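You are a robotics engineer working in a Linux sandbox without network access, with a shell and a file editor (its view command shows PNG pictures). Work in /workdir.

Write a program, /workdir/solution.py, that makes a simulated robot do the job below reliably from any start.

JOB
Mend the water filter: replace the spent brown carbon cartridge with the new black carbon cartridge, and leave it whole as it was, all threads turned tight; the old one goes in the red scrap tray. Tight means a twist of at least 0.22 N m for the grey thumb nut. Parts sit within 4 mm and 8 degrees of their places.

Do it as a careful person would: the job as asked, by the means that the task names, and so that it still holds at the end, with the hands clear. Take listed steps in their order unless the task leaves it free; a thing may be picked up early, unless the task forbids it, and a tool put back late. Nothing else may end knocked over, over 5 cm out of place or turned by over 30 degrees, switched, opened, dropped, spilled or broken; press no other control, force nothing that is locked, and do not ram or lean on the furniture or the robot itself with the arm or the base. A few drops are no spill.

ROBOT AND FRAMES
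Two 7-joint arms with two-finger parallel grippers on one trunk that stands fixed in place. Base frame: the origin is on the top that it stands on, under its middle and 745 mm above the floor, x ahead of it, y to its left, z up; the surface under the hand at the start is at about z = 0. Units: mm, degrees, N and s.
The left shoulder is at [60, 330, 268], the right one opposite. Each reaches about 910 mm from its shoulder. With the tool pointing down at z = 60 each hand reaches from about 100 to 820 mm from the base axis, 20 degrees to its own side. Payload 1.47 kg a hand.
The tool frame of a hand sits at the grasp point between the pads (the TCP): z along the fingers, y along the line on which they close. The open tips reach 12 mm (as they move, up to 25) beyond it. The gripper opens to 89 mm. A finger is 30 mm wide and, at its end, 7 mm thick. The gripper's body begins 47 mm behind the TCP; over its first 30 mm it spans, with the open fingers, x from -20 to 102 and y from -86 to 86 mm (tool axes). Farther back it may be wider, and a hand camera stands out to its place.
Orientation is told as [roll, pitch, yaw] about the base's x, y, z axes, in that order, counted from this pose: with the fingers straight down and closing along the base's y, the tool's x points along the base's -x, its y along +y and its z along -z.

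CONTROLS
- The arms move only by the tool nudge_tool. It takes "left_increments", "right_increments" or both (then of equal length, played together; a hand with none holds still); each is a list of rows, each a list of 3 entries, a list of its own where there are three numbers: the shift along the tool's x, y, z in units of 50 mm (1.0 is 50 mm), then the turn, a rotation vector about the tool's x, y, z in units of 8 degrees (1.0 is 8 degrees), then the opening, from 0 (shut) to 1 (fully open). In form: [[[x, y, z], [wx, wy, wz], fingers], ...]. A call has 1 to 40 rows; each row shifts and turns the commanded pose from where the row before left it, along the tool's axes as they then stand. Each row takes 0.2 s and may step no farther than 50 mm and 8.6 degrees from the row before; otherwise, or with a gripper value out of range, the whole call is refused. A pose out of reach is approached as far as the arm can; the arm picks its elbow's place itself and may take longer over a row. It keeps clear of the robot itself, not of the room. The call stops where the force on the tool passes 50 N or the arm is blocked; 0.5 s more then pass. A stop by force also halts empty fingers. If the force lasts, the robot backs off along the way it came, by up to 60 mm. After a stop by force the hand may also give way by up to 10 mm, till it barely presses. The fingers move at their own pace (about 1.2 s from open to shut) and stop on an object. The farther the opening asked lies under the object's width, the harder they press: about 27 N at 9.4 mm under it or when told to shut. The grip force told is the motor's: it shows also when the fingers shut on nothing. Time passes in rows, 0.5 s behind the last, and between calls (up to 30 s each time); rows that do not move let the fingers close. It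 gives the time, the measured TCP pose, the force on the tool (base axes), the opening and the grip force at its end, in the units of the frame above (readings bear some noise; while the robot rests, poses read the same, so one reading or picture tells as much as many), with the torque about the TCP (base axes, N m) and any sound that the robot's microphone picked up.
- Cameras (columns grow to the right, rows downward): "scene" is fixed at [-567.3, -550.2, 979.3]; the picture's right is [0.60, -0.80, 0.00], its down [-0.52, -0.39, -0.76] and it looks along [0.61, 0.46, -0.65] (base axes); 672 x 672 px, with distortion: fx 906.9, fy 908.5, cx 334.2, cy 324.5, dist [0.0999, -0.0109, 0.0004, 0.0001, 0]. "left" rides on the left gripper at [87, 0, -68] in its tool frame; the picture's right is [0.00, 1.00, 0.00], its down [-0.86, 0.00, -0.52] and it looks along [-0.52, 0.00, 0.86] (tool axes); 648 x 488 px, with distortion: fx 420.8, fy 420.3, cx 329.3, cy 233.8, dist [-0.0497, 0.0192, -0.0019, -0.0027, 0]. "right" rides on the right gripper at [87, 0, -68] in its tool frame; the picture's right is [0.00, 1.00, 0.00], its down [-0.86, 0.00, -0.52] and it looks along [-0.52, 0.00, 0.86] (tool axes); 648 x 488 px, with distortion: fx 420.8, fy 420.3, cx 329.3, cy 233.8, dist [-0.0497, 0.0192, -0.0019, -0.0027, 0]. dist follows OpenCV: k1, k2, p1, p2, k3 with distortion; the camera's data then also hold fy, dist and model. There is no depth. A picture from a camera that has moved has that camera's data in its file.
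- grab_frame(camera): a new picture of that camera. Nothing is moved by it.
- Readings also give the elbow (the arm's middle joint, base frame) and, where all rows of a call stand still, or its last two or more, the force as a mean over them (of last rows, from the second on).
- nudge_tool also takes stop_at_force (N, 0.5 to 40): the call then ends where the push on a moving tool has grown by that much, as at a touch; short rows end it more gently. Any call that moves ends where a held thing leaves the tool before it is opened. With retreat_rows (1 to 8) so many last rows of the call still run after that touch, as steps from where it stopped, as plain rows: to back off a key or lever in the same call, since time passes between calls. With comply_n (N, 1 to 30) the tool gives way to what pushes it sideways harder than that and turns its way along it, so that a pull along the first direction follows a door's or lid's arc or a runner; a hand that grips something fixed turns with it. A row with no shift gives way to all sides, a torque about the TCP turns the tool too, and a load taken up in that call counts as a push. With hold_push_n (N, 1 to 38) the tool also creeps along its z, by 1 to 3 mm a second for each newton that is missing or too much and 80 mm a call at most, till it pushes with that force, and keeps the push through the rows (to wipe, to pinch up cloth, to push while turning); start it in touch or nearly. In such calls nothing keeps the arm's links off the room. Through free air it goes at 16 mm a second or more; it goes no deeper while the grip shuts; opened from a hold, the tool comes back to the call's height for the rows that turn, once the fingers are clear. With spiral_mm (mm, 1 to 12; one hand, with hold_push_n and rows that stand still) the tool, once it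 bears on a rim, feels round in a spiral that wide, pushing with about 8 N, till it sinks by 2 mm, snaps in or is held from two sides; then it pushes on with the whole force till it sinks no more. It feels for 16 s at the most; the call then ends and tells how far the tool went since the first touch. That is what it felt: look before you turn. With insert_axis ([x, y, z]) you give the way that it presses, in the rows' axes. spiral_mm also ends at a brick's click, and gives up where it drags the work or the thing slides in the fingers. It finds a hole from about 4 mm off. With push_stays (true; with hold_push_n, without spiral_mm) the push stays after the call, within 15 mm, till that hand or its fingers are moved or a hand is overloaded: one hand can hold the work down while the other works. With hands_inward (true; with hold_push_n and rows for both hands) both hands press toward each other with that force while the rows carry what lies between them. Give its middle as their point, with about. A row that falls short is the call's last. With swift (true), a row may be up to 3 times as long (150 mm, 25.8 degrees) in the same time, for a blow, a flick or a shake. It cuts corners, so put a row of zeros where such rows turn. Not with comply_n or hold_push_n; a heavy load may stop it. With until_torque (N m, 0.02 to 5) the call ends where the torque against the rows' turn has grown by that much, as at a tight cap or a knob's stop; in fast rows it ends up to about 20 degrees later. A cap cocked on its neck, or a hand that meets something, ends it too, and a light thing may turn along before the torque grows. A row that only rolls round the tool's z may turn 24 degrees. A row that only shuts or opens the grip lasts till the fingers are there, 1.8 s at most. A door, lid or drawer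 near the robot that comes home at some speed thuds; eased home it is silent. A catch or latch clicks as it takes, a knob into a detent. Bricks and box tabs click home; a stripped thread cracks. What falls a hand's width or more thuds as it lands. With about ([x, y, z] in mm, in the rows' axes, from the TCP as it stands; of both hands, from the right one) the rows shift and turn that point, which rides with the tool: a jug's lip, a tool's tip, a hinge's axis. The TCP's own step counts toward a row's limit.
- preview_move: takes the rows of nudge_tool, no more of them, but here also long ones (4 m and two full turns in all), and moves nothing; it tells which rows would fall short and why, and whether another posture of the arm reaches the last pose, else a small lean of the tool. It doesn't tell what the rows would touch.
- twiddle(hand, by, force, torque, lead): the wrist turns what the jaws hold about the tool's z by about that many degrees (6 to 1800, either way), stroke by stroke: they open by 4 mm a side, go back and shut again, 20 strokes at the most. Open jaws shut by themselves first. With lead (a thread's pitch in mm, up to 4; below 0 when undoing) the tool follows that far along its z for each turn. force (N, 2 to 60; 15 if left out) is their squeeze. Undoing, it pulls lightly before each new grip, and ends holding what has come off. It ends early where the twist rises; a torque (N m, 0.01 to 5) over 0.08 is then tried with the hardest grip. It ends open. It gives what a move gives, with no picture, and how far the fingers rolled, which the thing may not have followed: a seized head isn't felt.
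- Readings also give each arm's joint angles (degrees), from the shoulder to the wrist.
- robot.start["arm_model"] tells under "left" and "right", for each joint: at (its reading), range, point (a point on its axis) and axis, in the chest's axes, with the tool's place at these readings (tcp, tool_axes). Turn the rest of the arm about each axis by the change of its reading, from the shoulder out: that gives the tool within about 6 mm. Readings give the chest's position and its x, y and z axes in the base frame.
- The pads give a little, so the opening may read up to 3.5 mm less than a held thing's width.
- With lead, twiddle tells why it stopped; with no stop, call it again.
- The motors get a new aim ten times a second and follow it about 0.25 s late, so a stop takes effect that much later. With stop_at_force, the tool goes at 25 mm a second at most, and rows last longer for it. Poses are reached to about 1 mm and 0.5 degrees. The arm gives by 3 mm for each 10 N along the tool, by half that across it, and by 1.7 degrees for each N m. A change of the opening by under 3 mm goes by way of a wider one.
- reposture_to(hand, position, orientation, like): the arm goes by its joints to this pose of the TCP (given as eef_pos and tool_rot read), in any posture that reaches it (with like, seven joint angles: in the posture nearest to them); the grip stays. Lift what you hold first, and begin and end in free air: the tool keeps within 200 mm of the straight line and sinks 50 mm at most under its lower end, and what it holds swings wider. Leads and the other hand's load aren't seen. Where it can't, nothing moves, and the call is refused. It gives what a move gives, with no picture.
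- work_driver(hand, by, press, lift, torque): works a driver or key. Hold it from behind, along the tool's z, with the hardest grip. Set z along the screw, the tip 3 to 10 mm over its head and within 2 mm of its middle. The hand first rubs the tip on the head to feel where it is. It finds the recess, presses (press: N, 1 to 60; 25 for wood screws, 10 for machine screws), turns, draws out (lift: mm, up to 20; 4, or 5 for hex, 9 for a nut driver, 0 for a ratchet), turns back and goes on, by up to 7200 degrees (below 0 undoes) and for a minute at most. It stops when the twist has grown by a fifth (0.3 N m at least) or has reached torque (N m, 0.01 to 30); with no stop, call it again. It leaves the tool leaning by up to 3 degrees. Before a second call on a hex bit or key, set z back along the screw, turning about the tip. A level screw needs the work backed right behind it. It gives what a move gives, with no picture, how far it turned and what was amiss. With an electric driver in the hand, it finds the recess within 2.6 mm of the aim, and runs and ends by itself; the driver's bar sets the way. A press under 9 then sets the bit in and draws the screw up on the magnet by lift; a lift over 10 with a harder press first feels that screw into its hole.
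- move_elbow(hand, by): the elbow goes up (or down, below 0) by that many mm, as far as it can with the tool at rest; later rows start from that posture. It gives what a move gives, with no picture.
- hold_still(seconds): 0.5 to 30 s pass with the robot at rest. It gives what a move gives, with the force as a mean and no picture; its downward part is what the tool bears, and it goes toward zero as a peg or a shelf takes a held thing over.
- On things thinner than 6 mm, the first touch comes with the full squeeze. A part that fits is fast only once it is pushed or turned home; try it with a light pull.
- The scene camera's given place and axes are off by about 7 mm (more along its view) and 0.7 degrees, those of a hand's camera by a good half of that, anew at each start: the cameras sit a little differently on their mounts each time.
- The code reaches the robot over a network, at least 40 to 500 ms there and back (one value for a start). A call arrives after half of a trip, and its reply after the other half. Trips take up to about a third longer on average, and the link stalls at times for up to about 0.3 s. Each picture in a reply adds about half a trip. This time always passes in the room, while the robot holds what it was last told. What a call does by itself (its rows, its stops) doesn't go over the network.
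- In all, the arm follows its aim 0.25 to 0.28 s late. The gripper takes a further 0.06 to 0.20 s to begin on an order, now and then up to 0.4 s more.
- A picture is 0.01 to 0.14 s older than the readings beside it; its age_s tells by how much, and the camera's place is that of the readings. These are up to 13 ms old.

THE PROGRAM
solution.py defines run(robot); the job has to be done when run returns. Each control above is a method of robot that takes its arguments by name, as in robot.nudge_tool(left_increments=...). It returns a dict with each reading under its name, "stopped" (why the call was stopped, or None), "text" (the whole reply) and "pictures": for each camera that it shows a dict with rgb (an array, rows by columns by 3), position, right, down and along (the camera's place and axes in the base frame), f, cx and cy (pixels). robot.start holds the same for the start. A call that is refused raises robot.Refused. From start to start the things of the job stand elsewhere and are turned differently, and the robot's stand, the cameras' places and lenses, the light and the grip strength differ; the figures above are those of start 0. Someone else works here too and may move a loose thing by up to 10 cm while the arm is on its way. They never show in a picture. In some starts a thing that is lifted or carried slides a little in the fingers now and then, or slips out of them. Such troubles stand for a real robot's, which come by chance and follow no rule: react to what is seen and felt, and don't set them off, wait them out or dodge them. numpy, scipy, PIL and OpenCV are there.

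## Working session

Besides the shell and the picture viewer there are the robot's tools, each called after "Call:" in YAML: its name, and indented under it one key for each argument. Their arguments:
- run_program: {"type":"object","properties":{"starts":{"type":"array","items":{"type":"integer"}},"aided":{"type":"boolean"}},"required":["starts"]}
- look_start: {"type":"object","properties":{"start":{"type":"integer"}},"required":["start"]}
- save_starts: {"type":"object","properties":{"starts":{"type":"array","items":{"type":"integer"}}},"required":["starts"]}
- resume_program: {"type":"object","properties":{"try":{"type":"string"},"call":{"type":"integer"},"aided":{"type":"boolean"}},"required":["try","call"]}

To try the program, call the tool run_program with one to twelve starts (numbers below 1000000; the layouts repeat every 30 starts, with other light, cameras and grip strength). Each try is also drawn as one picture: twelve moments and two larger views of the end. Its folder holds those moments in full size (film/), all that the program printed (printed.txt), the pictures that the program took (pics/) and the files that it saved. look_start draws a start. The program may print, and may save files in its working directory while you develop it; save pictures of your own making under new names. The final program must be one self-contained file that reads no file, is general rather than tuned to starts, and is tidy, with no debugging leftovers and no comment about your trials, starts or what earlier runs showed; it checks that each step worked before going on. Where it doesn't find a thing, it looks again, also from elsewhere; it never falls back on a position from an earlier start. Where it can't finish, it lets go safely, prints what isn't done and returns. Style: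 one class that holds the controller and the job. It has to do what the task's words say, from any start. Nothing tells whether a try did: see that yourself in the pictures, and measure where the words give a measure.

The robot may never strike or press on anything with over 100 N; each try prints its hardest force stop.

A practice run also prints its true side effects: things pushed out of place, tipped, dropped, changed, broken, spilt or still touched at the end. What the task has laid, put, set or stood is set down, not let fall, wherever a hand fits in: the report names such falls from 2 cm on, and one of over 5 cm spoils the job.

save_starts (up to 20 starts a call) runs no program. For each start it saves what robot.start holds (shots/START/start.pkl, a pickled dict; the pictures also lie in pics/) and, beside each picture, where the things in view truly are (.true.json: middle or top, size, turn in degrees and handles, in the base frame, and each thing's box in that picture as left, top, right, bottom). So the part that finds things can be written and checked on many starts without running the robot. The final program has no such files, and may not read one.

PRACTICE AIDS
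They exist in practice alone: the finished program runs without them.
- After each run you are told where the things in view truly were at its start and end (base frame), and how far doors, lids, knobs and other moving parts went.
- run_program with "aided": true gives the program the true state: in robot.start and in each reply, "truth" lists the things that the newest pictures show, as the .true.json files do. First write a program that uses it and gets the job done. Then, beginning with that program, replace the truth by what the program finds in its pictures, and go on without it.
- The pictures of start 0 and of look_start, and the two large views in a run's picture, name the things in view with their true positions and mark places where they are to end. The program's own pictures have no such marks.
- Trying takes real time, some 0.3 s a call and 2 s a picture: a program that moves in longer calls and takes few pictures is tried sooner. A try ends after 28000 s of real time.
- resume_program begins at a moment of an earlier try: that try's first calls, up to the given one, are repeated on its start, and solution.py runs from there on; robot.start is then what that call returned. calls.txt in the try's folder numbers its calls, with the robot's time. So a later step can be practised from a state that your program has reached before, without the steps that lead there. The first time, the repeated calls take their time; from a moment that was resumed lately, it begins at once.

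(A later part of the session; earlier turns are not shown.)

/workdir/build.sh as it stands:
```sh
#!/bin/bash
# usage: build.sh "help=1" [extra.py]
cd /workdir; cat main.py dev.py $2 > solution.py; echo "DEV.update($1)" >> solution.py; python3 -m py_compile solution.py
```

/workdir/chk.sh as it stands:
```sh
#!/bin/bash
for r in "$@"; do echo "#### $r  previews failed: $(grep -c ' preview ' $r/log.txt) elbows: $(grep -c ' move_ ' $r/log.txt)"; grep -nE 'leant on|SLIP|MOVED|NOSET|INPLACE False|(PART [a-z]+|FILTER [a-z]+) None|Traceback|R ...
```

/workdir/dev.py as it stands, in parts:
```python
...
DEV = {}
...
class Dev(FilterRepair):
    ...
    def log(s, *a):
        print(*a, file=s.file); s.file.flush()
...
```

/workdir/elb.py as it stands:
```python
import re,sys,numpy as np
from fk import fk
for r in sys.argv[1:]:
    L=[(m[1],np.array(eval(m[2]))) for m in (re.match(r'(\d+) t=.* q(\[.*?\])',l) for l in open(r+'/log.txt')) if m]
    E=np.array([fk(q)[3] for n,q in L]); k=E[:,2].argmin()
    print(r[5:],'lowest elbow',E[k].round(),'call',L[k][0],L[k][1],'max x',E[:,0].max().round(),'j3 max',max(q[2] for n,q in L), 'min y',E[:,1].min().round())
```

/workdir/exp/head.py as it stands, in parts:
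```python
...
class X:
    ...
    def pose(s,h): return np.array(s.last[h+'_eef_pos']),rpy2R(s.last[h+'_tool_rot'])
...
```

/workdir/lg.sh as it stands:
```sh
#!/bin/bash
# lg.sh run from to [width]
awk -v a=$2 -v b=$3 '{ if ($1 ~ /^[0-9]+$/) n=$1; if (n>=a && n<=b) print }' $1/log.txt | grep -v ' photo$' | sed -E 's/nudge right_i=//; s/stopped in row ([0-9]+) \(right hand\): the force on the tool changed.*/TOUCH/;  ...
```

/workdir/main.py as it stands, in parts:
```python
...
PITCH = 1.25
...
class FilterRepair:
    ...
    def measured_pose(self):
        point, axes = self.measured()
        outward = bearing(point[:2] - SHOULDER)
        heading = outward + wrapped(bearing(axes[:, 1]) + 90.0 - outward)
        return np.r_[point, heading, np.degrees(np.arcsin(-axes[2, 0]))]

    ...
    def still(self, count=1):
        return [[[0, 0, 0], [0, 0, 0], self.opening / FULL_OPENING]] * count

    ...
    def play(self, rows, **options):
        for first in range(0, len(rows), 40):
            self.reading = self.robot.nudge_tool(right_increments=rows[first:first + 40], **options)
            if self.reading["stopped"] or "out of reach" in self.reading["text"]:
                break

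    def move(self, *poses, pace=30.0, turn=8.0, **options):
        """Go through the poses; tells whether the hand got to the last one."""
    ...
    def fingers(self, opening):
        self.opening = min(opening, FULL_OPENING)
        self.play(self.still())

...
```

```bash
cd /workdir && ./chk.sh runs/045_* 2>&1 | cut -c1-170
```

```text
#### runs/045_start156  previews failed: 0 elbows: 6
428: PART cap None true [383. 34. 0.] guess [311.1 -24. 0. ] tilt 0 q (0.0,0.0)
433: PART cap None true [383. 34. 0.] guess [311.1 -24. 0. ] tilt 0 q (0.0,0.0)
fingers rolled: 9.0 | strokes: 2 | stopped: the twist at the wrist rose to the torque asked for
#### runs/045_start159  previews failed: 2 elbows: 6
193: SLIP spacer [179. 73. 179. 143. 35.]
fingers rolled: 8.0 | strokes: 2 | stopped: the twist at the wrist rose to the torque asked for
#### runs/045_start163  previews failed: 2 elbows: 5
254: PART new None true [ 101. -206. 0.] guess [ 24.9 -198.4 0. ] tilt 0 q (0.51,0.6)
274: INPLACE False
fingers rolled: 8.0 | strokes: 2 | stopped: the twist at the wrist rose to the torque asked for
#### runs/045_start164  previews failed: 0 elbows: 5
fingers rolled: 8.0 | strokes: 2 | stopped: the twist at the wrist rose to the torque asked for
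#### runs/045_start165  previews failed: 0 elbows: 5
fingers rolled: 1.0 | strokes: 2 | stopped: the twist at the wrist rose to the torque asked for
#### runs/045_start166  previews failed: 0 elbows: 5
fingers rolled: 9.0 | strokes: 2 | stopped: the twist at the wrist rose to the torque asked for
#### runs/045_start170  previews failed: 0 elbows: 4
fingers rolled: 9.0 | strokes: 2 | stopped: the twist at the wrist rose to the torque asked for
#### runs/045_start174  previews failed: 0 elbows: 8
fingers rolled: 8.0 | strokes: 2 | stopped: the twist at the wrist rose to the torque asked for
#### runs/045_start175  previews failed: 0 elbows: 10
61: SLIP cap [152. -88. 42. 59. -0.]
fingers rolled: 8.0 | strokes: 2 | stopped: the twist at the wrist rose to the torque asked for
#### runs/045_start176  previews failed: 1 elbows: 11
248: PART new None true [ -16. -142. 0.] guess [ 27.7 -200.1 0. ] tilt 0 q (0.48,0.5)
fingers rolled: 9.0 | strokes: 2 | stopped: the twist at the wrist rose to the torque asked for
#### runs/045_start178  previews failed: 0 elbows: 7
380: PART nut None true [157. 161. 0.] guess [152.2 86.7 0. ] tilt 0 q (0.51,0.45)
385: PART nut None true [157. 161. 0.] guess [152.2 86.7 0. ] tilt 0 q (0.47,0.44)
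fingers rolled: 8.0 | strokes: 2 | stopped: the twist at the wrist rose to the torque asked for
#### runs/045_start179  previews failed: 0 elbows: 5
fingers rolled: 8.0 | strokes: 2 | stopped: the twist at the wrist rose to the torque asked for
045_start156 lowest elbow [ 179. -113.  434.] call 213 [63 46 -8 84 27 82 27] max x 179.0 j3 max 49 min y -524.0
045_start159 lowest elbow [ 233. -161.  441.] call 244 [ 37  46  36 101  17  29  92] max x 233.0 j3 max 67 min y -446.0
045_start163 lowest elbow [ -38. -573.  410.] call 249 [ 72 -71  20 166  19  84   2] max x 216.0 j3 max 55 min y -573.0
045_start164 lowest elbow [ 156. -174.  503.] call 214 [ 55  28  12 120  70  19  71] max x 156.0 j3 max 48 min y -469.0
045_start165 lowest elbow [-106. -493.  454.] call 311 [ 51 -60  30 161  27  77 -26] max x 196.0 j3 max 42 min y -527.0
045_start166 lowest elbow [ 189. -175.  487.] call 213 [ 45  33  21 114  52  24  76] max x 189.0 j3 max 43 min y -458.0
045_start170 lowest elbow [-101. -493.  458.] call 346 [ 52 -59  30 160  26  76 -26] max x 175.0 j3 max 52 min y -521.0
045_start174 lowest elbow [ 216. -561.  373.] call 103 [116 -76 -48 157 -46  92 -89] max x 270.0 j3 max 48 min y -561.0
045_start175 lowest elbow [-152. -533.  320.] call 113 [ 50 -88  38 166  38  98  91] max x 266.0 j3 max 49 min y -601.0
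045_start176 lowest elbow [  50. -582.  426.] call 244 [ 89 -68   6 167   6  81  17] max x 175.0 j3 max 49 min y -582.0
045_start178 lowest elbow [ 209. -158.  460.] call 221 [46 40 14 99 36 49 63] max x 209.0 j3 max 34 min y -526.0
045_start179 lowest elbow [ 247. -152.  417.] call 217 [38 51 29 82 -2 82 37] max x 247.0 j3 max 40 min y -518.0
```

```bash
cd /workdir && grep -n "PART old" runs/045_start176/log.txt | cut -c1-150; n=$(grep -n 'twidd' runs/045_start165/log.txt | cut -d: -f2 | cut -d' ' -f1); ./lg.sh runs/045_start165 $((n-7)) $((n+2)) 260; n=$(grep -n 'twidd' runs/045_start166/log.txt | cut -d: -f2 | cut -d' ' -f1); ./lg.sh runs/045_start166 $((n-5)) $((n+1)) 260
```

```text
213:  PART old [166.9  25.8  62. ] true [167.  26.  62.] guess [166.7  26.6  62. ] tilt 0 q (0.92, 0.39)
239:  PART old [210.  240.8   4. ] true [211. 240.   4.] guess [210.5 241.2   4. ] tilt 0 q (0.95, 0.81)
391 t=590/674 1 p[208.8,-56.6,183.1] r[1,0,16] F[0.4,2.8,0.6] T0.01 w36.7 q[92,-34,-29,152,-18,59,-120] e538 
392 t=593/694 11 until_t=0.15 p[209.0,-56.6,182.2] r[0,-1,121] F[-1.5,2.8,2.7] T0.03 w36.7 q[41,-31,19,152,12,57,110] e546 
393 t=594/699 3 until_t=0.1 p[209.0,-56.7,182.1] r[0,-1,106] F[-1.5,4.3,-0.3] T0.04 w36.7 q[38,-32,22,152,14,58,123] e542 
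394 t=596/702 1 p[209.2,-57.5,182.3] r[0,-1,106] F[0.2,0.0,0.6] T-0.01 w48.7 q[38,-32,22,152,14,58,123] e543 
395 t=599/704 12 p[209.0,-57.5,181.5] r[1,0,16] F[0.1,0.1,0.4] T-0.04 w48.7 q[91,-33,-29,152,-18,59,-120] e537 
396 t=600/707 1 p[208.9,-56.6,181.7] r[1,0,16] F[-0.3,3.4,0.5] T-0.01 w36.7 q[91,-33,-29,152,-17,58,-120] e540 
397 t=605/727 40 until_t=0.1 p[208.8,-56.4,181.3] r[0,1,-111] F[-0.4,3.3,-0.4] T-0.13 w36.7 q[64,-29,-3,152,-2,56,-6] e548 stopped in row 23 (right hand): the torque grew by the amount asked; the commanded pose is now the measured one
398 t=618/749 twidd hand=right by=32.0 torque=0.3 lead=1.25 p[208.7,-56.2,181.0] r[0,1,-124] F[-0.6,-0.2,0.5] T0.01 w55.1 q[61,-29,0,152,0,56,6] e553 fingers rolled: 1.0 | strokes: 2 | stopped: the twist at the wrist rose to the torque asked for
399 t=620/750 1 p[208.7,-56.2,181.0] r[0,1,-124] F[-0.4,-0.2,-0.1] T-0.02 w72.7 q[61,-29,0,152,0,56,6] e553 
400 t=621/751 4 p[208.6,-56.5,211.5] r[0,1,-124] F[0.7,-0.8,-1.8] T0.02 w72.7 q[61,-31,1,149,0,62,6] e545 
=== STEP 11 cap install call 400
371 t=554/597 3 until_t=0.1 p[198.5,-48.4,182.6] r[0,0,108] F[3.0,-1.0,0.1] T0.05 w37.3 q[29,-33,32,150,20,60,119] e536 
372 t=556/599 1 p[197.8,-47.9,182.7] r[0,0,109] F[-0.1,-0.6,0.3] T0.0 w49.0 q[30,-33,32,150,20,60,118] e541 
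373 t=559/600 12 p[198.1,-48.4,182.7] r[0,0,19] F[0.1,-0.1,0.0] T0.03 w49.0 q[82,-30,-17,151,-10,58,-127] e545 
374 t=560/603 1 p[197.8,-48.5,182.7] r[0,0,19] F[1.7,-0.6,0.3] T-0.02 w37.5 q[82,-29,-17,151,-10,58,-127] e550 
375 t=566/622 40 until_t=0.1 p[198.6,-47.7,182.1] r[0,0,-116] F[0.2,-0.9,0.1] T-0.13 w37.5 q[56,-28,8,151,4,57,-4] e551 stopped in row 25 (right hand): the torque grew by the amount asked; the commanded pose is now the measured one
376 t=578/651 twidd hand=right by=32.0 torque=0.3 lead=1.25 p[198.8,-47.7,182.0] r[0,0,-130] F[-0.1,-0.5,0.5] T-0.02 w54.8 q[53,-28,11,151,6,57,9] e550 fingers rolled: 9.0 | strokes: 2 | stopped: the twist at the wrist rose to the torque asked for
377 t=579/652 1 p[198.8,-47.7,182.0] r[0,0,-130] F[0.6,-0.6,-0.2] T-0.03 w72.7 q[53,-28,11,151,6,57,9] e550 
```

View /workdir/runs/045_start176/film.png

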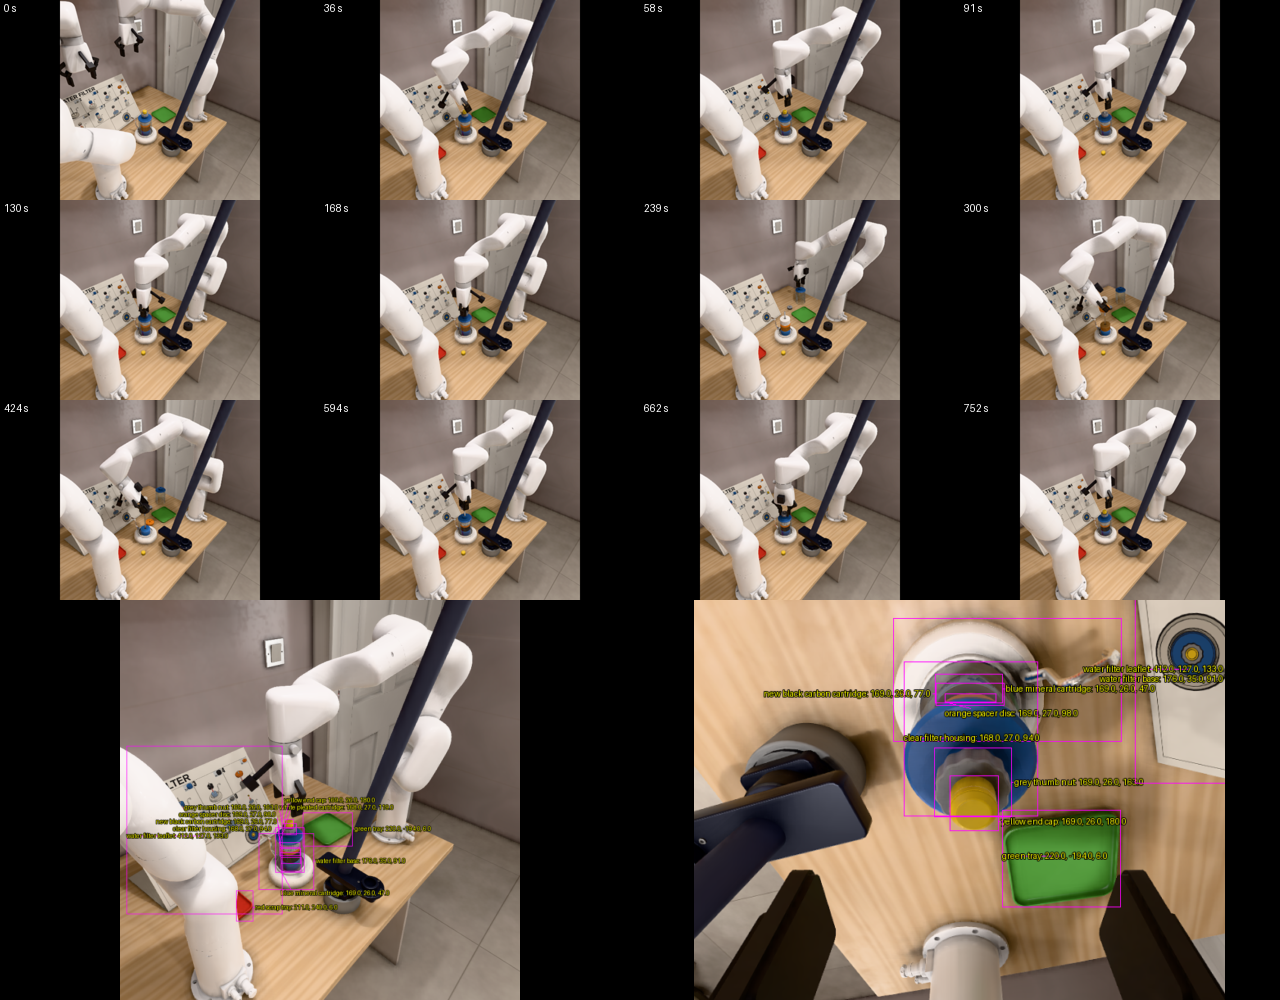

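```bash
cd /workdir && cat > tight.py <<'E'

# ---- practice only: measure how tight the nut is
class Tight(Dev):
    def work(s):
        s.pose = s.measured_pose() * (1, 1, 1, 1, 0)
        def yaw():
            s.robot.grab_frame(camera='right'); t = s.robot.truth
            return (t.get('grey thumb nut') or {}).get('yaw'), (t.get('water filter base') or {}).get('yaw')
        print('before', yaw())
        s.fingers(0.0)
        s.play(s.still(4)); zero = s.reading['right_ft_torque'][2]
        out = []
        for k in range(14):
            s.move(s.pose + np.array([0, 0, 0, DEV['way'], 0])); s.play(s.still(3))
            out.append((round(float(s.measured_pose()[3]), 1), round(s.reading['right_ft_torque'][2], 2), yaw()))
            if DEV['way'] < 0 and abs(out[-1][1]) > 0.4: break
        print('zero', zero); print(out)
        s.fingers(60)
def run(robot):
    d = Tight(robot)
    try: d.work()
    except Exception:
        print(traceback.format_exc()[-600:])
E
./build.sh "way=-1.0,call=398" tight.py; grep -n twiddle runs/045_start165/calls.txt
```

```text
398:398 618.3 s twiddle
```

Call:
resume_program:
  try: "045_start165"
  call: 398
  aided: true

```text
start 165: the program ran to its end; ended at 641 s after 28 calls; force stops 0; side effects: none; picture: runs/046_start165/film.png
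truly, at the start (base frame, mm): water filter base middle [217.0, -63.0, 91.0], turned -126.0 degrees; blue mineral cartridge middle [208.0, -56.0, 47.0], turned -126.0 degrees; new black carbon cartridge middle [257.0, -311.0, 19.0], turned 55.0 degrees; orange spacer disc middle [208.0, -56.0, 98.0], turned -126.0 degrees; white pleated cartridge middle [208.0, -56.0, 119.0], turned -126.0 degrees; clear filter housing middle [208.0, -56.0, 94.0], turned -126.0 degrees; grey thumb nut middle [208.0, -56.0, 163.0], turned -126.0 degrees; yellow end cap middle [208.0, -56.0, 180.0], turned -126.0 degrees; spent brown carbon cartridge middle [208.0, -56.0, 77.0], turned -126.0 degrees; purifier scrap top [265.0, 156.0, 4.0], turned -94.0 degrees; water filter leaflet middle [485.0, 29.0, 133.0], turned -100.0 degrees; green tray middle [257.0, -311.0, 6.0], turned -125.0 degrees; red scrap tray middle [265.0, 156.0, 6.0], turned -94.0 degrees
truly, at the end (base frame, mm): water filter base middle [218.0, -63.0, 91.0], turned -127.0 degrees; blue mineral cartridge middle [209.0, -56.0, 47.0], turned -127.0 degrees; new black carbon cartridge middle [210.0, -56.0, 77.0], turned 140.0 degrees; orange spacer disc middle [210.0, -56.0, 98.0], turned -127.0 degrees; white pleated cartridge middle [209.0, -56.0, 119.0], turned -127.0 degrees; clear filter housing middle [209.0, -56.0, 94.0], turned -128.0 degrees; grey thumb nut middle [209.0, -56.0, 163.0], turned 124.0 degrees; yellow end cap middle [280.0, 40.0, 8.0], turned -129.0 degrees; spent brown carbon cartridge middle [264.0, 157.0, 19.0], turned -40.0 degrees; purifier scrap top [265.0, 156.0, 4.0], turned -94.0 degrees; red scrap tray middle [265.0, 156.0, 6.0], turned -94.0 degrees; water filter leaflet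 middle [485.0, 29.0, 133.0], turned -100.0 degrees; green tray middle [257.0, -311.0, 6.0], turned -125.0 degrees
before (130.0, -127.0)
zero -0.01
[(55.2, 0.23, (130.0, -127.0)), (54.2, 0.19, (129.0, -127.0)), (53.4, 0.28, (128.0, -127.0)), (52.3, -0.14, (127.0, -127.0)), (51.3, 0.12, (126.0, -127.0)), (50.4, 0.09, (125.0, -127.0)), (49.2, 0.22, (124.0, -127.0)), (48.4, 0.52, (124.0, -127.0))]
```

```bash
cd /workdir && ./lg.sh runs/046_start165 398 430 120; grep -h -o 'fingers rolled: [-0-9.]* | strokes: [0-9]*' runs/0[1-4]*/log.txt | sort | uniq -c | sort -k4 -n
```

```text
400 t=620/3 1 p[208.8,-56.6,180.9] r[0,1,-124] F[0.7,0.8,0.0] T0.01 w36.7 q[61,-29,0,152,0,56,6] e549 
401 t=621/6 4 p[208.8,-56.6,180.9] r[0,1,-124] F[0.6,-0.8,0.1] T-0.01 w36.7 q[61,-29,0,152,0,56,6] e549 
402 t=622/8 1 p[208.8,-56.6,180.9] r[0,1,-124] F[0.8,-0.2,-0.4] T0.35 w36.7 q[61,-29,1,152,0,56,6] e549 
403 t=623/11 3 p[208.8,-56.6,180.9] r[0,1,-125] F[-0.4,-1.7,0.3] T0.23 w36.7 q[61,-29,1,152,0,56,7] e549 
405 t=624/14 1 p[208.8,-56.6,180.9] r[0,1,-126] F[0.8,0.2,0.0] T0.33 w36.7 q[61,-29,1,152,0,56,7] e552 
406 t=626/17 3 p[208.8,-56.6,180.9] r[0,1,-126] F[-0.3,0.9,-0.2] T0.19 w36.7 q[61,-29,1,152,0,56,7] e552 
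408 t=627/20 1 p[208.8,-56.6,180.9] r[0,1,-126] F[1.0,-0.2,0.3] T0.06 w36.7 q[61,-29,1,152,0,56,8] e552 
409 t=628/23 3 p[208.8,-56.6,180.9] r[0,1,-127] F[-0.3,-1.7,0.8] T0.28 w36.7 q[61,-29,1,152,0,56,8] e552 
411 t=629/27 1 p[208.8,-56.6,180.8] r[0,1,-127] F[-0.1,0.1,0.7] T0.45 w36.7 q[60,-29,1,152,0,56,9] e546 
412 t=630/30 3 p[208.8,-56.6,180.8] r[0,1,-128] F[1.5,-0.2,-0.5] T-0.14 w36.7 q[60,-29,1,152,0,56,9] e546 
414 t=631/34 1 p[208.8,-56.6,180.8] r[0,1,-128] F[0.5,0.7,0.7] T0.43 w36.7 q[60,-29,1,152,0,56,10] e551 
415 t=633/36 3 p[208.9,-56.6,180.8] r[0,1,-129] F[-0.5,-0.2,0.2] T0.12 w36.7 q[60,-29,1,152,0,56,10] e551 
417 t=634/40 1 p[208.9,-56.6,180.8] r[0,1,-129] F[0.0,-0.1,1.1] T0.46 w36.7 q[60,-29,2,152,0,56,10] e551 
418 t=635/43 3 p[208.9,-56.6,180.8] r[0,1,-130] F[0.8,-0.3,-0.3] T0.09 w36.7 q[60,-29,2,152,0,56,11] e551 
420 t=636/46 1 p[208.9,-56.6,180.8] r[0,1,-130] F[1.3,1.9,0.7] T0.49 w36.7 q[60,-29,2,152,1,56,11] e547 
421 t=637/50 3 p[208.9,-56.6,180.8] r[0,1,-131] F[1.2,1.0,0.0] T0.22 w36.7 q[60,-29,2,152,1,56,12] e547 
423 t=638/53 1 p[208.8,-56.6,180.8] r[0,1,-131] F[-0.1,-0.9,0.4] T0.32 w36.7 q[60,-29,2,152,1,56,12] e550 
424 t=639/57 3 p[208.9,-56.6,180.8] r[0,1,-132] F[0.2,0.7,1.3] T0.52 w36.7 q[60,-29,2,152,1,56,12] e548 
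426 t=641/60 1 p[208.9,-56.7,180.7] r[0,1,-132] F[-1.1,-0.1,-0.6] T0.01 w60.3 q[60,-29,2,152,1,56,13] e552 
      3 fingers rolled: 1.0 | strokes: 2
      1 fingers rolled: 7.0 | strokes: 2
     55 fingers rolled: 8.0 | strokes: 2
     16 fingers rolled: 9.0 | strokes: 2
      1 fingers rolled: 14.0 | strokes: 2
      1 fingers rolled: 18.0 | strokes: 2
```

```bash
cd /workdir && cat > tight.py <<'E'

# ---- practice only: measure how tight the nut is
class Tight(Dev):
    def work(s):
        s.pose = s.measured_pose() * (1, 1, 1, 1, 0)
        def yaw():
            s.robot.grab_frame(camera='right'); t = s.robot.truth
            return (t.get('grey thumb nut') or {}).get('yaw'), (t.get('water filter base') or {}).get('yaw')
        s.log('T before', yaw())
        s.fingers(25.0)
        for step in DEV['steps']:
            s.move(s.pose + step * np.array([0, 0, PITCH / 360, 1, 0])); ts = [s.reading['right_ft_torque'][2]]
            for k in range(DEV['n']):
                s.play(s.still(1)); ts.append(s.reading['right_ft_torque'][2])
            s.log('T', step, 'cmd %.1f meas %.1f' % (s.pose[3], s.measured_pose()[3]), yaw(), 'mean %.2f' % np.mean(ts), ts)
        s.reading = s.robot.hold_still(seconds=2.0); s.log('T hold', s.reading['text'].replace('\n', ' | '))
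        s.fingers(60)
def run(robot):
    d = Tight(robot)
    try: d.work()
    except Exception:
        print(traceback.format_exc()[-600:])
E
./build.sh "steps=[1,1,2,2,3,3,4,6,-6,-4,-3,-3,-2,-2,-2,-2,-2,-2,-2,-2,-3,-3],n=5,call=398" tight.py
```

```text
(no output)
```

Call:
resume_program:
  try: "045_start165"
  call: 398
  aided: true

```text
start 165: the program ran to its end; ended at 738 s after 158 calls; force stops 0; side effects: none; picture: runs/047_start165/film.png
truly, at the start (base frame, mm): water filter base middle [217.0, -63.0, 91.0], turned -126.0 degrees; blue mineral cartridge middle [208.0, -56.0, 47.0], turned -126.0 degrees; new black carbon cartridge middle [257.0, -311.0, 19.0], turned 55.0 degrees; orange spacer disc middle [208.0, -56.0, 98.0], turned -126.0 degrees; white pleated cartridge middle [208.0, -56.0, 119.0], turned -126.0 degrees; clear filter housing middle [208.0, -56.0, 94.0], turned -126.0 degrees; grey thumb nut middle [208.0, -56.0, 163.0], turned -126.0 degrees; yellow end cap middle [208.0, -56.0, 180.0], turned -126.0 degrees; spent brown carbon cartridge middle [208.0, -56.0, 77.0], turned -126.0 degrees; purifier scrap top [265.0, 156.0, 4.0], turned -94.0 degrees; water filter leaflet middle [485.0, 29.0, 133.0], turned -100.0 degrees; green tray middle [257.0, -311.0, 6.0], turned -125.0 degrees; red scrap tray middle [265.0, 156.0, 6.0], turned -94.0 degrees
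truly, at the end (base frame, mm): water filter base middle [218.0, -64.0, 91.0], turned -128.0 degrees; blue mineral cartridge middle [209.0, -57.0, 47.0], turned -128.0 degrees; new black carbon cartridge middle [210.0, -56.0, 77.0], turned 139.0 degrees; orange spacer disc middle [209.0, -56.0, 98.0], turned -128.0 degrees; white pleated cartridge middle [209.0, -56.0, 119.0], turned -128.0 degrees; clear filter housing middle [209.0, -56.0, 94.0], turned -129.0 degrees; grey thumb nut middle [209.0, -57.0, 163.0], turned 117.0 degrees; yellow end cap middle [280.0, 40.0, 8.0], turned -129.0 degrees; spent brown carbon cartridge middle [264.0, 157.0, 19.0], turned -40.0 degrees; purifier scrap top [265.0, 156.0, 4.0], turned -94.0 degrees; red scrap tray middle [265.0, 156.0, 6.0], turned -94.0 degrees; water filter leaflet middle [485.0, 29.0, 133.0], turned -100.0 degrees; green tray middle [257.0, -311.0, 6.0], turned -125.0 degrees; rice cooker lid middle [-300.0, 963.0, 250.0], turned 0.0 degrees; lid middle [-240.0, 745.0, 94.0], turned 0.0 degrees
```

```bash
cd /workdir && grep '^T' runs/047_start165/log.txt | cut -c1-900
```

```text
T before (130.0, -127.0)
T 1 cmd 56.9 meas 56.8 (131.0, -127.0) mean -0.11 [-0.33, -0.15, -0.09, -0.02, -0.02, -0.05]
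T 1 cmd 57.9 meas 57.7 (132.0, -127.0) mean -0.12 [-0.2, -0.13, -0.16, -0.05, -0.13, -0.07]
T 2 cmd 59.9 meas 59.7 (134.0, -127.0) mean -0.08 [-0.03, -0.19, -0.13, -0.12, -0.03, 0.01]
T 2 cmd 61.9 meas 61.6 (136.0, -127.0) mean -0.11 [-0.2, -0.14, -0.1, -0.06, -0.1, -0.05]
T 3 cmd 64.9 meas 64.5 (139.0, -127.0) mean -0.09 [-0.19, -0.13, -0.08, -0.07, -0.08, -0.01]
T 3 cmd 67.9 meas 67.7 (142.0, -127.0) mean -0.08 [-0.17, -0.11, -0.08, -0.05, -0.01, -0.04]
T 4 cmd 71.9 meas 71.9 (146.0, -127.0) mean -0.02 [-0.05, -0.05, 0.02, -0.02, 0.0, 0.01]
T 6 cmd 77.9 meas 77.8 (152.0, -127.0) mean 0.01 [0.0, 0.01, 0.01, 0.01, 0.02, 0.01]
T -6 cmd 71.9 meas 72.1 (147.0, -127.0) mean 0.04 [0.11, 0.02, 0.03, 0.02, 0.03, 0.03]
T -4 cmd 67.9 meas 68.0 (142.0, -127.0) mean 0.08 [0.13, 0.16, 0.0, 0.07, 0.06, 0.08]
T -3 cmd 64.9 meas 65.1 (140.0, -127.0) mean 0.12 [0.18, 0.11, 0.09, 0.15, 0.11, 0.1]
T -3 cmd 61.9 meas 62.1 (137.0, -127.0) mean 0.13 [0.2, 0.14, 0.15, 0.15, 0.04, 0.09]
T -2 cmd 59.9 meas 60.1 (135.0, -127.0) mean 0.11 [0.24, 0.14, 0.05, 0.04, 0.07, 0.12]
T -2 cmd 57.9 meas 57.9 (133.0, -127.0) mean 0.09 [0.12, 0.03, 0.16, 0.09, 0.17, -0.03]
T -2 cmd 55.9 meas 56.0 (131.0, -127.0) mean 0.13 [0.24, 0.22, 0.02, 0.01, 0.02, 0.28]
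T -2 cmd 53.9 meas 54.1 (129.0, -127.0) mean 0.08 [0.14, 0.35, 0.02, -0.05, 0.1, -0.06]
T -2 cmd 51.9 meas 52.2 (127.0, -127.0) mean 0.16 [-0.03, 0.42, 0.23, 0.08, 0.26, -0.01]
T -2 cmd 49.9 meas 50.2 (125.0, -127.0) mean 0.19 [0.18, 0.22, 0.27, 0.13, 0.09, 0.27]
T -2 cmd 47.9 meas 48.3 (124.0, -127.0) mean 0.19 [0.33, 0.4, 0.22, -0.04, 0.12, 0.1]
T -2 cmd 45.9 meas 46.2 (122.0, -127.0) mean 0.29 [0.55, 0.58, 0.28, -0.02, 0.17, 0.16]
T -3 cmd 42.9 meas 43.4 (119.0, -127.0) mean 0.42 [0.53, 0.4, 0.56, 0.34, 0.34, 0.34]
T -3 cmd 39.9 meas 40.2 (117.0, -128.0) mean 0.18 [0.73, 0.12, 0.01, 0.36, -0.09, -0.05]
T hold clock: 736.3 | left_eef_pos: [59.9, 870.1, 400.0] | left_tool_rot: [0.2, 0.0, -179.9] | left_ft_force: [-0.1, -0.2, -0.6] | left_mean force: [0.03, 0.14, 0.11] | left_ft_torque: [-0.02, 0.02, 0.0] | left_gripper_width: 89.0 | left_grip_force: 0.1 | left_joint angles: [-89.2, 16.2, -1.1, 67.9, 0.3, 96.1, -90.1] | left_elbow: [62.5, 464.1, 534.1] | right_eef_pos: [208.8, -56.8, 180.8] | right_tool_rot: [0.3, 0.7, -139.8] | right_ft_force: [0.9, 0.7, -0.5] | right_mean force: [0.35, -0.31, 0.5] | right_ft_torque: [0.03, 0.05, 0.07] | right_gripper_width: 36.7 | right_grip_force: 28.2 | right_joint angles: [57.0, -29.1, 4.6, 152.2, 2.0, 56.3, 19.7] | right_elbow: [5.4, -408.9, 550.3] | chest position: [0.0, 0.2, 268.1] | chest axes: [[1.0, 0.0, 0.0], [0.0, 1.0, 0.0], [0.0, 0.0, 1.0]]
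```

```bash
cd /workdir && for r in runs/045_* runs/040_* runs/039_*; do echo -n "$r: "; grep -E 'FILTER|twidd|STEP (1|10|11) ' $r/log.txt | sed -E 's/.*twidd.*rolled: ([0-9.]+).*/TW\1/; s/=== STEP ([0-9]+).*/[s\1]/; s/.*FILTER.* ([-0-9.]+|None)$/\1/' | uniq | tr '\n' ' '; echo; done; grep -l -E 'rolled: (1|14|18)\.0' runs/0*/log.txt
```

```text
runs/045_start156: -106.0 [s1] -106.0 [s10] -106.0 TW9.0 [s11] -106.0 
runs/045_start159: -108.0 [s1] -108.0 [s10] -108.0 TW8.0 [s11] -108.0 
runs/045_start163: -125.0 [s1] -125.0 [s10] -125.0 TW8.0 [s11] -124.0 
runs/045_start164: -153.0 [s1] -153.0 [s10] -153.0 TW8.0 [s11] -153.0 
runs/045_start165: -126.0 [s1] -126.0 [s10] -126.0 TW1.0 [s11] -127.0 
runs/045_start166: -86.0 [s1] -86.0 [s10] -86.0 TW9.0 [s11] -86.0 
runs/045_start170: -104.0 [s1] -104.0 [s10] -104.0 TW9.0 [s11] -108.0 
runs/045_start174: -95.0 [s1] -95.0 -93.0 [s10] -93.0 TW8.0 [s11] -96.0 
runs/045_start175: -110.0 [s1] -110.0 [s10] -110.0 TW8.0 [s11] -112.0 
runs/045_start176: -39.0 [s1] -39.0 [s10] -39.0 TW9.0 [s11] -40.0 
runs/045_start178: -44.0 [s1] -44.0 -43.0 [s10] -43.0 TW8.0 [s11] -44.0 
runs/045_start179: -64.0 [s1] -64.0 [s10] -64.0 TW8.0 [s11] -64.0 
runs/040_start1: -78.0 [s1] -78.0 [s10] -78.0 [s10] -78.0 TW8.0 [s11] -78.0 
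runs/040_start13: -125.0 [s1] -125.0 [s10] -125.0 [s10] -124.0 TW9.0 [s11] -124.0 
runs/040_start22: -52.0 [s1] -52.0 [s10] -52.0 [s10] -52.0 TW8.0 [s11] -52.0 
runs/040_start4: -59.0 [s1] -59.0 [s10] -59.0 [s10] -59.0 TW8.0 [s11] -59.0 
runs/040_start8: -60.0 [s1] -60.0 [s10] -60.0 [s10] -60.0 TW8.0 [s11] -58.0 
runs/040_start9: -108.0 [s1] -108.0 [s10] -108.0 [s10] -108.0 TW8.0 [s11] -108.0 
runs/039_start1: -78.0 [s1] -78.0 [s1] -77.0 
runs/039_start13: -125.0 [s1] -125.0 [s1] -125.0 
runs/039_start22: -52.0 [s1] -52.0 [s1] -52.0 -51.0 
runs/039_start8: -60.0 [s1] -60.0 [s1] -59.0 
runs/039_start9: -108.0 [s1] -108.0 [s1] -108.0 
runs/021_start57/log.txt
runs/032_start122/log.txt
runs/032_start125/log.txt
runs/038_start1/log.txt
runs/045_start165/log.txt
```

```bash
cd /workdir && cat > tight2.py <<'E'

# ---- practice only: measure how tight the nut is, as found and as left
class Tight(Dev):
    def yaw(s):
        s.robot.grab_frame(camera='right'); t = s.robot.truth
        return (t.get('grey thumb nut') or {}).get('yaw'), (t.get('water filter base') or {}).get('yaw')
    def gauge_nut(s, tag):
        out = [s.yaw()]
        for step in (-0.8, -0.8, -0.8):
            s.move(s.pose + step * np.array([0, 0, PITCH / 360, 1, 0])); ts = [s.reading['right_ft_torque'][2]]
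            for k in range(2):
                s.play(s.still(1)); ts.append(s.reading['right_ft_torque'][2])
            out.append(ts)
        s.log('TIGHT', tag, out, s.yaw())
    def unscrew(s):
        s.gauge_nut('found'); return super().unscrew()
    def last_twist(s, low, high):
        s.log('TIGHT snug', s.yaw())
        ok = super().last_twist(low, high)
        s.fingers(25.0); s.gauge_nut('left %s' % ok)
        return ok
def run(robot):
    d = Tight(robot)
    try: d.work()
    except Exception:
        print(traceback.format_exc()[-600:])
E
./build.sh "" tight2.py
```

```text
(no output)
```

Call:
run_program:
  starts: [170,174,175,151,152,153]
  aided: true

```text
start 170: the program ran to its end; ended at 683 s after 480 calls; force stops 0; side effects: none; picture: runs/048_start170/film.png
truly, at the start (base frame, mm): water filter base middle [221.0, -34.0, 91.0], turned -104.0 degrees; blue mineral cartridge middle [210.0, -31.0, 47.0], turned -104.0 degrees; new black carbon cartridge middle [283.0, -229.0, 19.0], turned 99.0 degrees; orange spacer disc middle [210.0, -31.0, 98.0], turned -104.0 degrees; white pleated cartridge middle [210.0, -31.0, 119.0], turned -104.0 degrees; clear filter housing middle [210.0, -31.0, 94.0], turned -104.0 degrees; grey thumb nut middle [210.0, -31.0, 163.0], turned -104.0 degrees; yellow end cap middle [210.0, -31.0, 180.0], turned -104.0 degrees; spent brown carbon cartridge middle [210.0, -31.0, 77.0], turned -104.0 degrees; purifier scrap top [270.0, 169.0, 4.0], turned -91.0 degrees; water filter leaflet middle [492.0, -5.0, 133.0], turned -98.0 degrees; red scrap tray middle [270.0, 169.0, 6.0], turned -91.0 degrees; green tray middle [262.0, -236.0, 6.0], turned -93.0 degrees
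truly, at the end (base frame, mm): water filter base middle [221.0, -35.0, 91.0], turned -103.0 degrees; blue mineral cartridge middle [210.0, -32.0, 47.0], turned -103.0 degrees; new black carbon cartridge middle [210.0, -33.0, 77.0], turned -63.0 degrees; orange spacer disc middle [211.0, -32.0, 98.0], turned -122.0 degrees; white pleated cartridge middle [210.0, -32.0, 119.0], turned -93.0 degrees; clear filter housing middle [210.0, -33.0, 94.0], turned -103.0 degrees; grey thumb nut middle [210.0, -32.0, 163.0], turned -114.0 degrees; yellow end cap middle [210.0, -32.0, 180.0], turned -103.0 degrees; spent brown carbon cartridge middle [270.0, 169.0, 19.0], turned -39.0 degrees; purifier scrap top [270.0, 169.0, 4.0], turned -91.0 degrees; water filter leaflet middle [492.0, -5.0, 133.0], turned -98.0 degrees; green tray middle [262.0, -236.0, 6.0], turned -93.0 degrees; red scrap tray middle [270.0, 169.0, 6.0], turned -91.0 degrees
The filter is mended.

start 174: the program ran to its end; ended at 679 s after 459 calls; force stops 0; side effects: none; picture: runs/048_start174/film.png
truly, at the start (base frame, mm): water filter base middle [211.0, -140.0, 91.0], turned -95.0 degrees; blue mineral cartridge middle [200.0, -139.0, 47.0], turned -95.0 degrees; new black carbon cartridge middle [28.0, -143.0, 15.0], turned -17.0 degrees; orange spacer disc middle [200.0, -139.0, 98.0], turned -95.0 degrees; white pleated cartridge middle [200.0, -139.0, 119.0], turned -95.0 degrees; clear filter housing middle [200.0, -139.0, 94.0], turned -95.0 degrees; grey thumb nut middle [200.0, -139.0, 163.0], turned -95.0 degrees; yellow end cap middle [200.0, -139.0, 180.0], turned -95.0 degrees; spent brown carbon cartridge middle [200.0, -139.0, 77.0], turned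 -95.0 degrees; water filter leaflet middle [426.0, -27.0, 133.0], turned -85.0 degrees; green tray middle [213.0, -314.0, 6.0], turned -91.0 degrees
truly, at the end (base frame, mm): water filter base middle [211.0, -139.0, 91.0], turned -96.0 degrees; blue mineral cartridge middle [200.0, -138.0, 47.0], turned -96.0 degrees; new black carbon cartridge middle [200.0, -137.0, 77.0], turned -54.0 degrees; orange spacer disc middle [200.0, -137.0, 98.0], turned -86.0 degrees; white pleated cartridge middle [200.0, -137.0, 119.0], turned -106.0 degrees; clear filter housing middle [200.0, -138.0, 94.0], turned -95.0 degrees; grey thumb nut middle [200.0, -138.0, 163.0], turned -107.0 degrees; yellow end cap middle [200.0, -138.0, 180.0], turned -94.0 degrees; spent brown carbon cartridge middle [222.0, 179.0, 19.0], turned 134.0 degrees; purifier scrap top [222.0, 178.0, 4.0], turned -93.0 degrees; water filter leaflet middle [426.0, -27.0, 133.0], turned -85.0 degrees; green tray middle [213.0, -314.0, 6.0], turned -91.0 degrees; red scrap tray middle [222.0, 178.0, 6.0], turned -93.0 degrees
The filter is mended.

start 175: the program ran to its end; ended at 798 s after 465 calls; force stops 0; side effects: none; picture: runs/048_start175/film.png
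truly, at the start (base frame, mm): water filter base middle [32.0, -163.0, 91.0], turned -110.0 degrees; blue mineral cartridge middle [21.0, -159.0, 47.0], turned -110.0 degrees; new black carbon cartridge middle [196.0, -195.0, 15.0], turned 115.0 degrees; orange spacer disc middle [21.0, -159.0, 98.0], turned -110.0 degrees; white pleated cartridge middle [21.0, -159.0, 119.0], turned -110.0 degrees; clear filter housing middle [21.0, -159.0, 94.0], turned -110.0 degrees; grey thumb nut middle [21.0, -159.0, 163.0], turned -110.0 degrees; yellow end cap middle [21.0, -159.0, 180.0], turned -110.0 degrees; spent brown carbon cartridge middle [21.0, -159.0, 77.0], turned -110.0 degrees; purifier scrap top [218.0, 103.0, 4.0], turned -99.0 degrees; water filter leaflet middle [428.0, -67.0, 133.0], turned -90.0 degrees; green tray middle [214.0, -311.0, 6.0], turned -94.0 degrees; red scrap tray middle [218.0, 103.0, 6.0], turned -99.0 degrees
truly, at the end (base frame, mm): water filter base middle [32.0, -165.0, 91.0], turned -112.0 degrees; blue mineral cartridge middle [22.0, -161.0, 47.0], turned -112.0 degrees; new black carbon cartridge middle [21.0, -160.0, 77.0], turned -135.0 degrees; orange spacer disc middle [21.0, -160.0, 98.0], turned -123.0 degrees; white pleated cartridge middle [23.0, -160.0, 119.0], turned -112.0 degrees; clear filter housing middle [21.0, -160.0, 94.0], turned -110.0 degrees; grey thumb nut middle [22.0, -160.0, 163.0], turned -119.0 degrees; yellow end cap middle [22.0, -160.0, 180.0], turned 38.0 degrees; spent brown carbon cartridge middle [221.0, 103.0, 19.0], turned 138.0 degrees; purifier scrap top [218.0, 103.0, 4.0], turned -99.0 degrees; green tray middle [214.0, -311.0, 6.0], turned -94.0 degrees; red scrap tray middle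 [218.0, 103.0, 6.0], turned -99.0 degrees; water filter leaflet middle [428.0, -67.0, 133.0], turned -90.0 degrees
The filter is mended.

start 151: the program ran to its end; ended at 711 s after 504 calls; force stops 0; side effects: none; picture: runs/048_start151/film.png
truly, at the start (base frame, mm): water filter base middle [216.0, -37.0, 91.0], turned -78.0 degrees; blue mineral cartridge middle [205.0, -39.0, 47.0], turned -78.0 degrees; new black carbon cartridge middle [232.0, -242.0, 19.0], turned 91.0 degrees; orange spacer disc middle [205.0, -39.0, 98.0], turned -78.0 degrees; white pleated cartridge middle [205.0, -39.0, 119.0], turned -78.0 degrees; clear filter housing middle [205.0, -39.0, 94.0], turned -78.0 degrees; grey thumb nut middle [205.0, -39.0, 163.0], turned -78.0 degrees; yellow end cap middle [205.0, -39.0, 180.0], turned -78.0 degrees; spent brown carbon cartridge middle [205.0, -39.0, 77.0], turned -78.0 degrees; purifier scrap top [261.0, 190.0, 4.0], turned -90.0 degrees; water filter leaflet middle [469.0, 9.0, 133.0], turned -87.0 degrees; green tray middle [232.0, -242.0, 6.0], turned -89.0 degrees
truly, at the end (base frame, mm): water filter base middle [216.0, -37.0, 91.0], turned -78.0 degrees; blue mineral cartridge middle [205.0, -39.0, 47.0], turned -78.0 degrees; new black carbon cartridge middle [205.0, -39.0, 77.0], turned 178.0 degrees; orange spacer disc middle [205.0, -39.0, 98.0], turned -67.0 degrees; clear filter housing middle [205.0, -39.0, 94.0], turned -73.0 degrees; grey thumb nut middle [205.0, -39.0, 163.0], turned -74.0 degrees; yellow end cap middle [205.0, -39.0, 180.0], turned -75.0 degrees; water filter leaflet middle [469.0, 9.0, 133.0], turned -87.0 degrees; green tray middle [232.0, -242.0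, 6.0], turned -89.0 degrees; red scrap tray middle [261.0, 190.0, 6.0], turned -90.0 degrees
the thumb nut slipped out of the fingers
The filter is mended.

start 152: the program ran to its end; ended at 713 s after 441 calls; force stops 0; side effects: none; picture: runs/048_start152/film.png
truly, at the start (base frame, mm): water filter base middle [191.0, -83.0, 91.0], turned -70.0 degrees; blue mineral cartridge middle [180.0, -87.0, 47.0], turned -70.0 degrees; new black carbon cartridge middle [284.0, -329.0, 19.0], turned 143.0 degrees; clear filter housing middle [180.0, -87.0, 94.0], turned -70.0 degrees; grey thumb nut middle [180.0, -87.0, 163.0], turned -70.0 degrees; yellow end cap middle [180.0, -87.0, 180.0], turned -70.0 degrees; spent brown carbon cartridge middle [180.0, -87.0, 77.0], turned -70.0 degrees; purifier scrap top [265.0, 187.0, 4.0], turned -92.0 degrees; water filter leaflet middle [478.0, -5.0, 133.0], turned -94.0 degrees; green tray middle [250.0, -311.0, 6.0], turned -77.0 degrees
truly, at the end (base frame, mm): water filter base middle [191.0, -83.0, 91.0], turned -70.0 degrees; blue mineral cartridge middle [181.0, -86.0, 47.0], turned -70.0 degrees; new black carbon cartridge middle [181.0, -86.0, 77.0], turned -34.0 degrees; clear filter housing middle [181.0, -86.0, 94.0], turned -71.0 degrees; grey thumb nut middle [180.0, -87.0, 163.0], turned -86.0 degrees; yellow end cap middle [180.0, -87.0, 180.0], turned -72.0 degrees; spent brown carbon cartridge middle [265.0, 188.0, 19.0], turned -56.0 degrees; purifier scrap top [265.0, 188.0, 4.0], turned -92.0 degrees; green tray middle [250.0, -311.0, 6.0], turned -77.0 degrees; water filter leaflet middle [478.0, -5.0, 133.0], turned -94.0 degrees; red scrap tray middle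 [265.0, 188.0, 6.0], turned -92.0 degrees
The filter is mended.

start 153: the program ran to its end; ended at 694 s after 439 calls; force stops 0; side effects: none; picture: runs/048_start153/film.png
truly, at the start (base frame, mm): water filter base middle [190.0, 53.0, 91.0], turned -108.0 degrees; blue mineral cartridge middle [179.0, 56.0, 47.0], turned -108.0 degrees; new black carbon cartridge middle [99.0, -97.0, 15.0], turned -18.0 degrees; orange spacer disc middle [179.0, 56.0, 98.0], turned -108.0 degrees; white pleated cartridge middle [179.0, 56.0, 119.0], turned -108.0 degrees; clear filter housing middle [179.0, 56.0, 94.0], turned -108.0 degrees; grey thumb nut middle [179.0, 56.0, 163.0], turned -108.0 degrees; yellow end cap middle [179.0, 56.0, 180.0], turned -108.0 degrees; spent brown carbon cartridge middle [179.0, 56.0, 77.0], turned -108.0 degrees; purifier scrap top [261.0, 240.0, 4.0], turned -90.0 degrees; water filter leaflet middle [474.0, 107.0, 133.0], turned -99.0 degrees; red scrap tray middle [261.0, 240.0, 6.0], turned -90.0 degrees
truly, at the end (base frame, mm): water filter base middle [190.0, 53.0, 91.0], turned -108.0 degrees; blue mineral cartridge middle [179.0, 56.0, 47.0], turned -108.0 degrees; new black carbon cartridge middle [179.0, 57.0, 77.0], turned 155.0 degrees; orange spacer disc middle [180.0, 56.0, 98.0], turned -108.0 degrees; white pleated cartridge middle [179.0, 57.0, 119.0], turned -108.0 degrees; clear filter housing middle [180.0, 57.0, 94.0], turned -108.0 degrees; grey thumb nut middle [179.0, 56.0, 163.0], turned -122.0 degrees; yellow end cap middle [179.0, 56.0, 180.0], turned -108.0 degrees; spent brown carbon cartridge middle [260.0, 241.0, 19.0], turned 49.0 degrees; purifier scrap top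 [261.0, 240.0, 4.0], turned -90.0 degrees; red scrap tray middle [261.0, 240.0, 6.0], turned -90.0 degrees; water filter leaflet middle [474.0, 107.0, 133.0], turned -99.0 degrees; green tray middle [261.0, -218.0, 6.0], turned -96.0 degrees
The filter is mended.
```

```bash
cd /workdir && for r in runs/048_*; do echo $r; grep -E '^TIGHT' $r/log.txt | cut -c1-200; grep -o 'fingers rolled.*' $r/log.txt | cut -c1-100; done
```

```text
runs/048_start151
TIGHT found [(-78.0, -78.0), [0.11, 0.06, 0.1], [0.13, 0.04, 0.07], [0.11, 0.07, 0.13]] (-80.0, -78.0)
TIGHT snug (-58.0, -78.0)
TIGHT left True [(-72.0, -78.0), [0.16, 0.21, 0.18], [0.29, 0.28, 0.1], [0.03, 0.11, 0.2]] (-74.0, -78.0)
fingers rolled: 8.0 | strokes: 2 | stopped: the twist at the wrist rose to the torque asked for
runs/048_start152
TIGHT found [(-70.0, -70.0), [0.16, 0.09, 0.05], [0.17, 0.15, 0.07], [0.16, 0.11, 0.11]] (-72.0, -70.0)
TIGHT snug (-70.0, -70.0)
TIGHT left True [(-85.0, -70.0), [0.29, 0.29, 0.21], [0.37, 0.31, 0.17], [0.38, 0.28, 0.19]] (-86.0, -70.0)
fingers rolled: 8.0 | strokes: 2 | stopped: the twist at the wrist rose to the torque asked for
runs/048_start153
TIGHT found [(-108.0, -108.0), [0.15, 0.11, 0.07], [0.19, 0.08, 0.11], [0.16, 0.13, 0.08]] (-111.0, -108.0)
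TIGHT snug (-107.0, -108.0)
TIGHT left True [(-120.0, -108.0), [0.35, 0.23, 0.11], [0.35, 0.16, 0.12], [0.12, 0.1, 0.15]] (-122.0, -108.0)
fingers rolled: 8.0 | strokes: 2 | stopped: the twist at the wrist rose to the torque asked for
runs/048_start170
TIGHT found [(-104.0, -104.0), [0.12, 0.13, 0.1], [0.1, 0.08, 0.11], [0.16, 0.14, 0.12]] (-106.0, -104.0)
TIGHT snug (-100.0, -103.0)
TIGHT left True [(-112.0, -103.0), [0.18, 0.17, 0.26], [0.35, 0.15, 0.15], [0.34, 0.24, 0.21]] (-114.0, -103.0)
fingers rolled: 9.0 | strokes: 2 | stopped: the twist at the wrist rose to the torque asked for
runs/048_start174
TIGHT found [(-95.0, -95.0), [0.12, 0.11, 0.08], [0.08, -0.02, 0.1], [0.18, 0.15, 0.13]] (-97.0, -95.0)
TIGHT snug (-89.0, -95.0)
TIGHT left True [(-106.0, -96.0), [0.32, 0.38, 0.1], [0.41, 0.08, 0.09], [0.33, 0.25, -0.02]] (-107.0, -96.0)
fingers rolled: 8.0 | strokes: 2 | stopped: the twist at the wrist rose to the torque asked for
runs/048_start175
TIGHT found [(-110.0, -110.0), [0.09, -0.05, -0.14], [0.18, 0.01, -0.07], [0.1, 0.0, -0.03]] (-111.0, -110.0)
TIGHT snug (-104.0, -112.0)
TIGHT left True [(-118.0, -112.0), [0.06, -0.06, 0.03], [0.12, -0.07, -0.14], [0.11, 0.01, -0.01]] (-119.0, -112.0)
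fingers rolled: 9.0 | strokes: 2 | stopped: the twist at the wrist rose to the torque asked for
```

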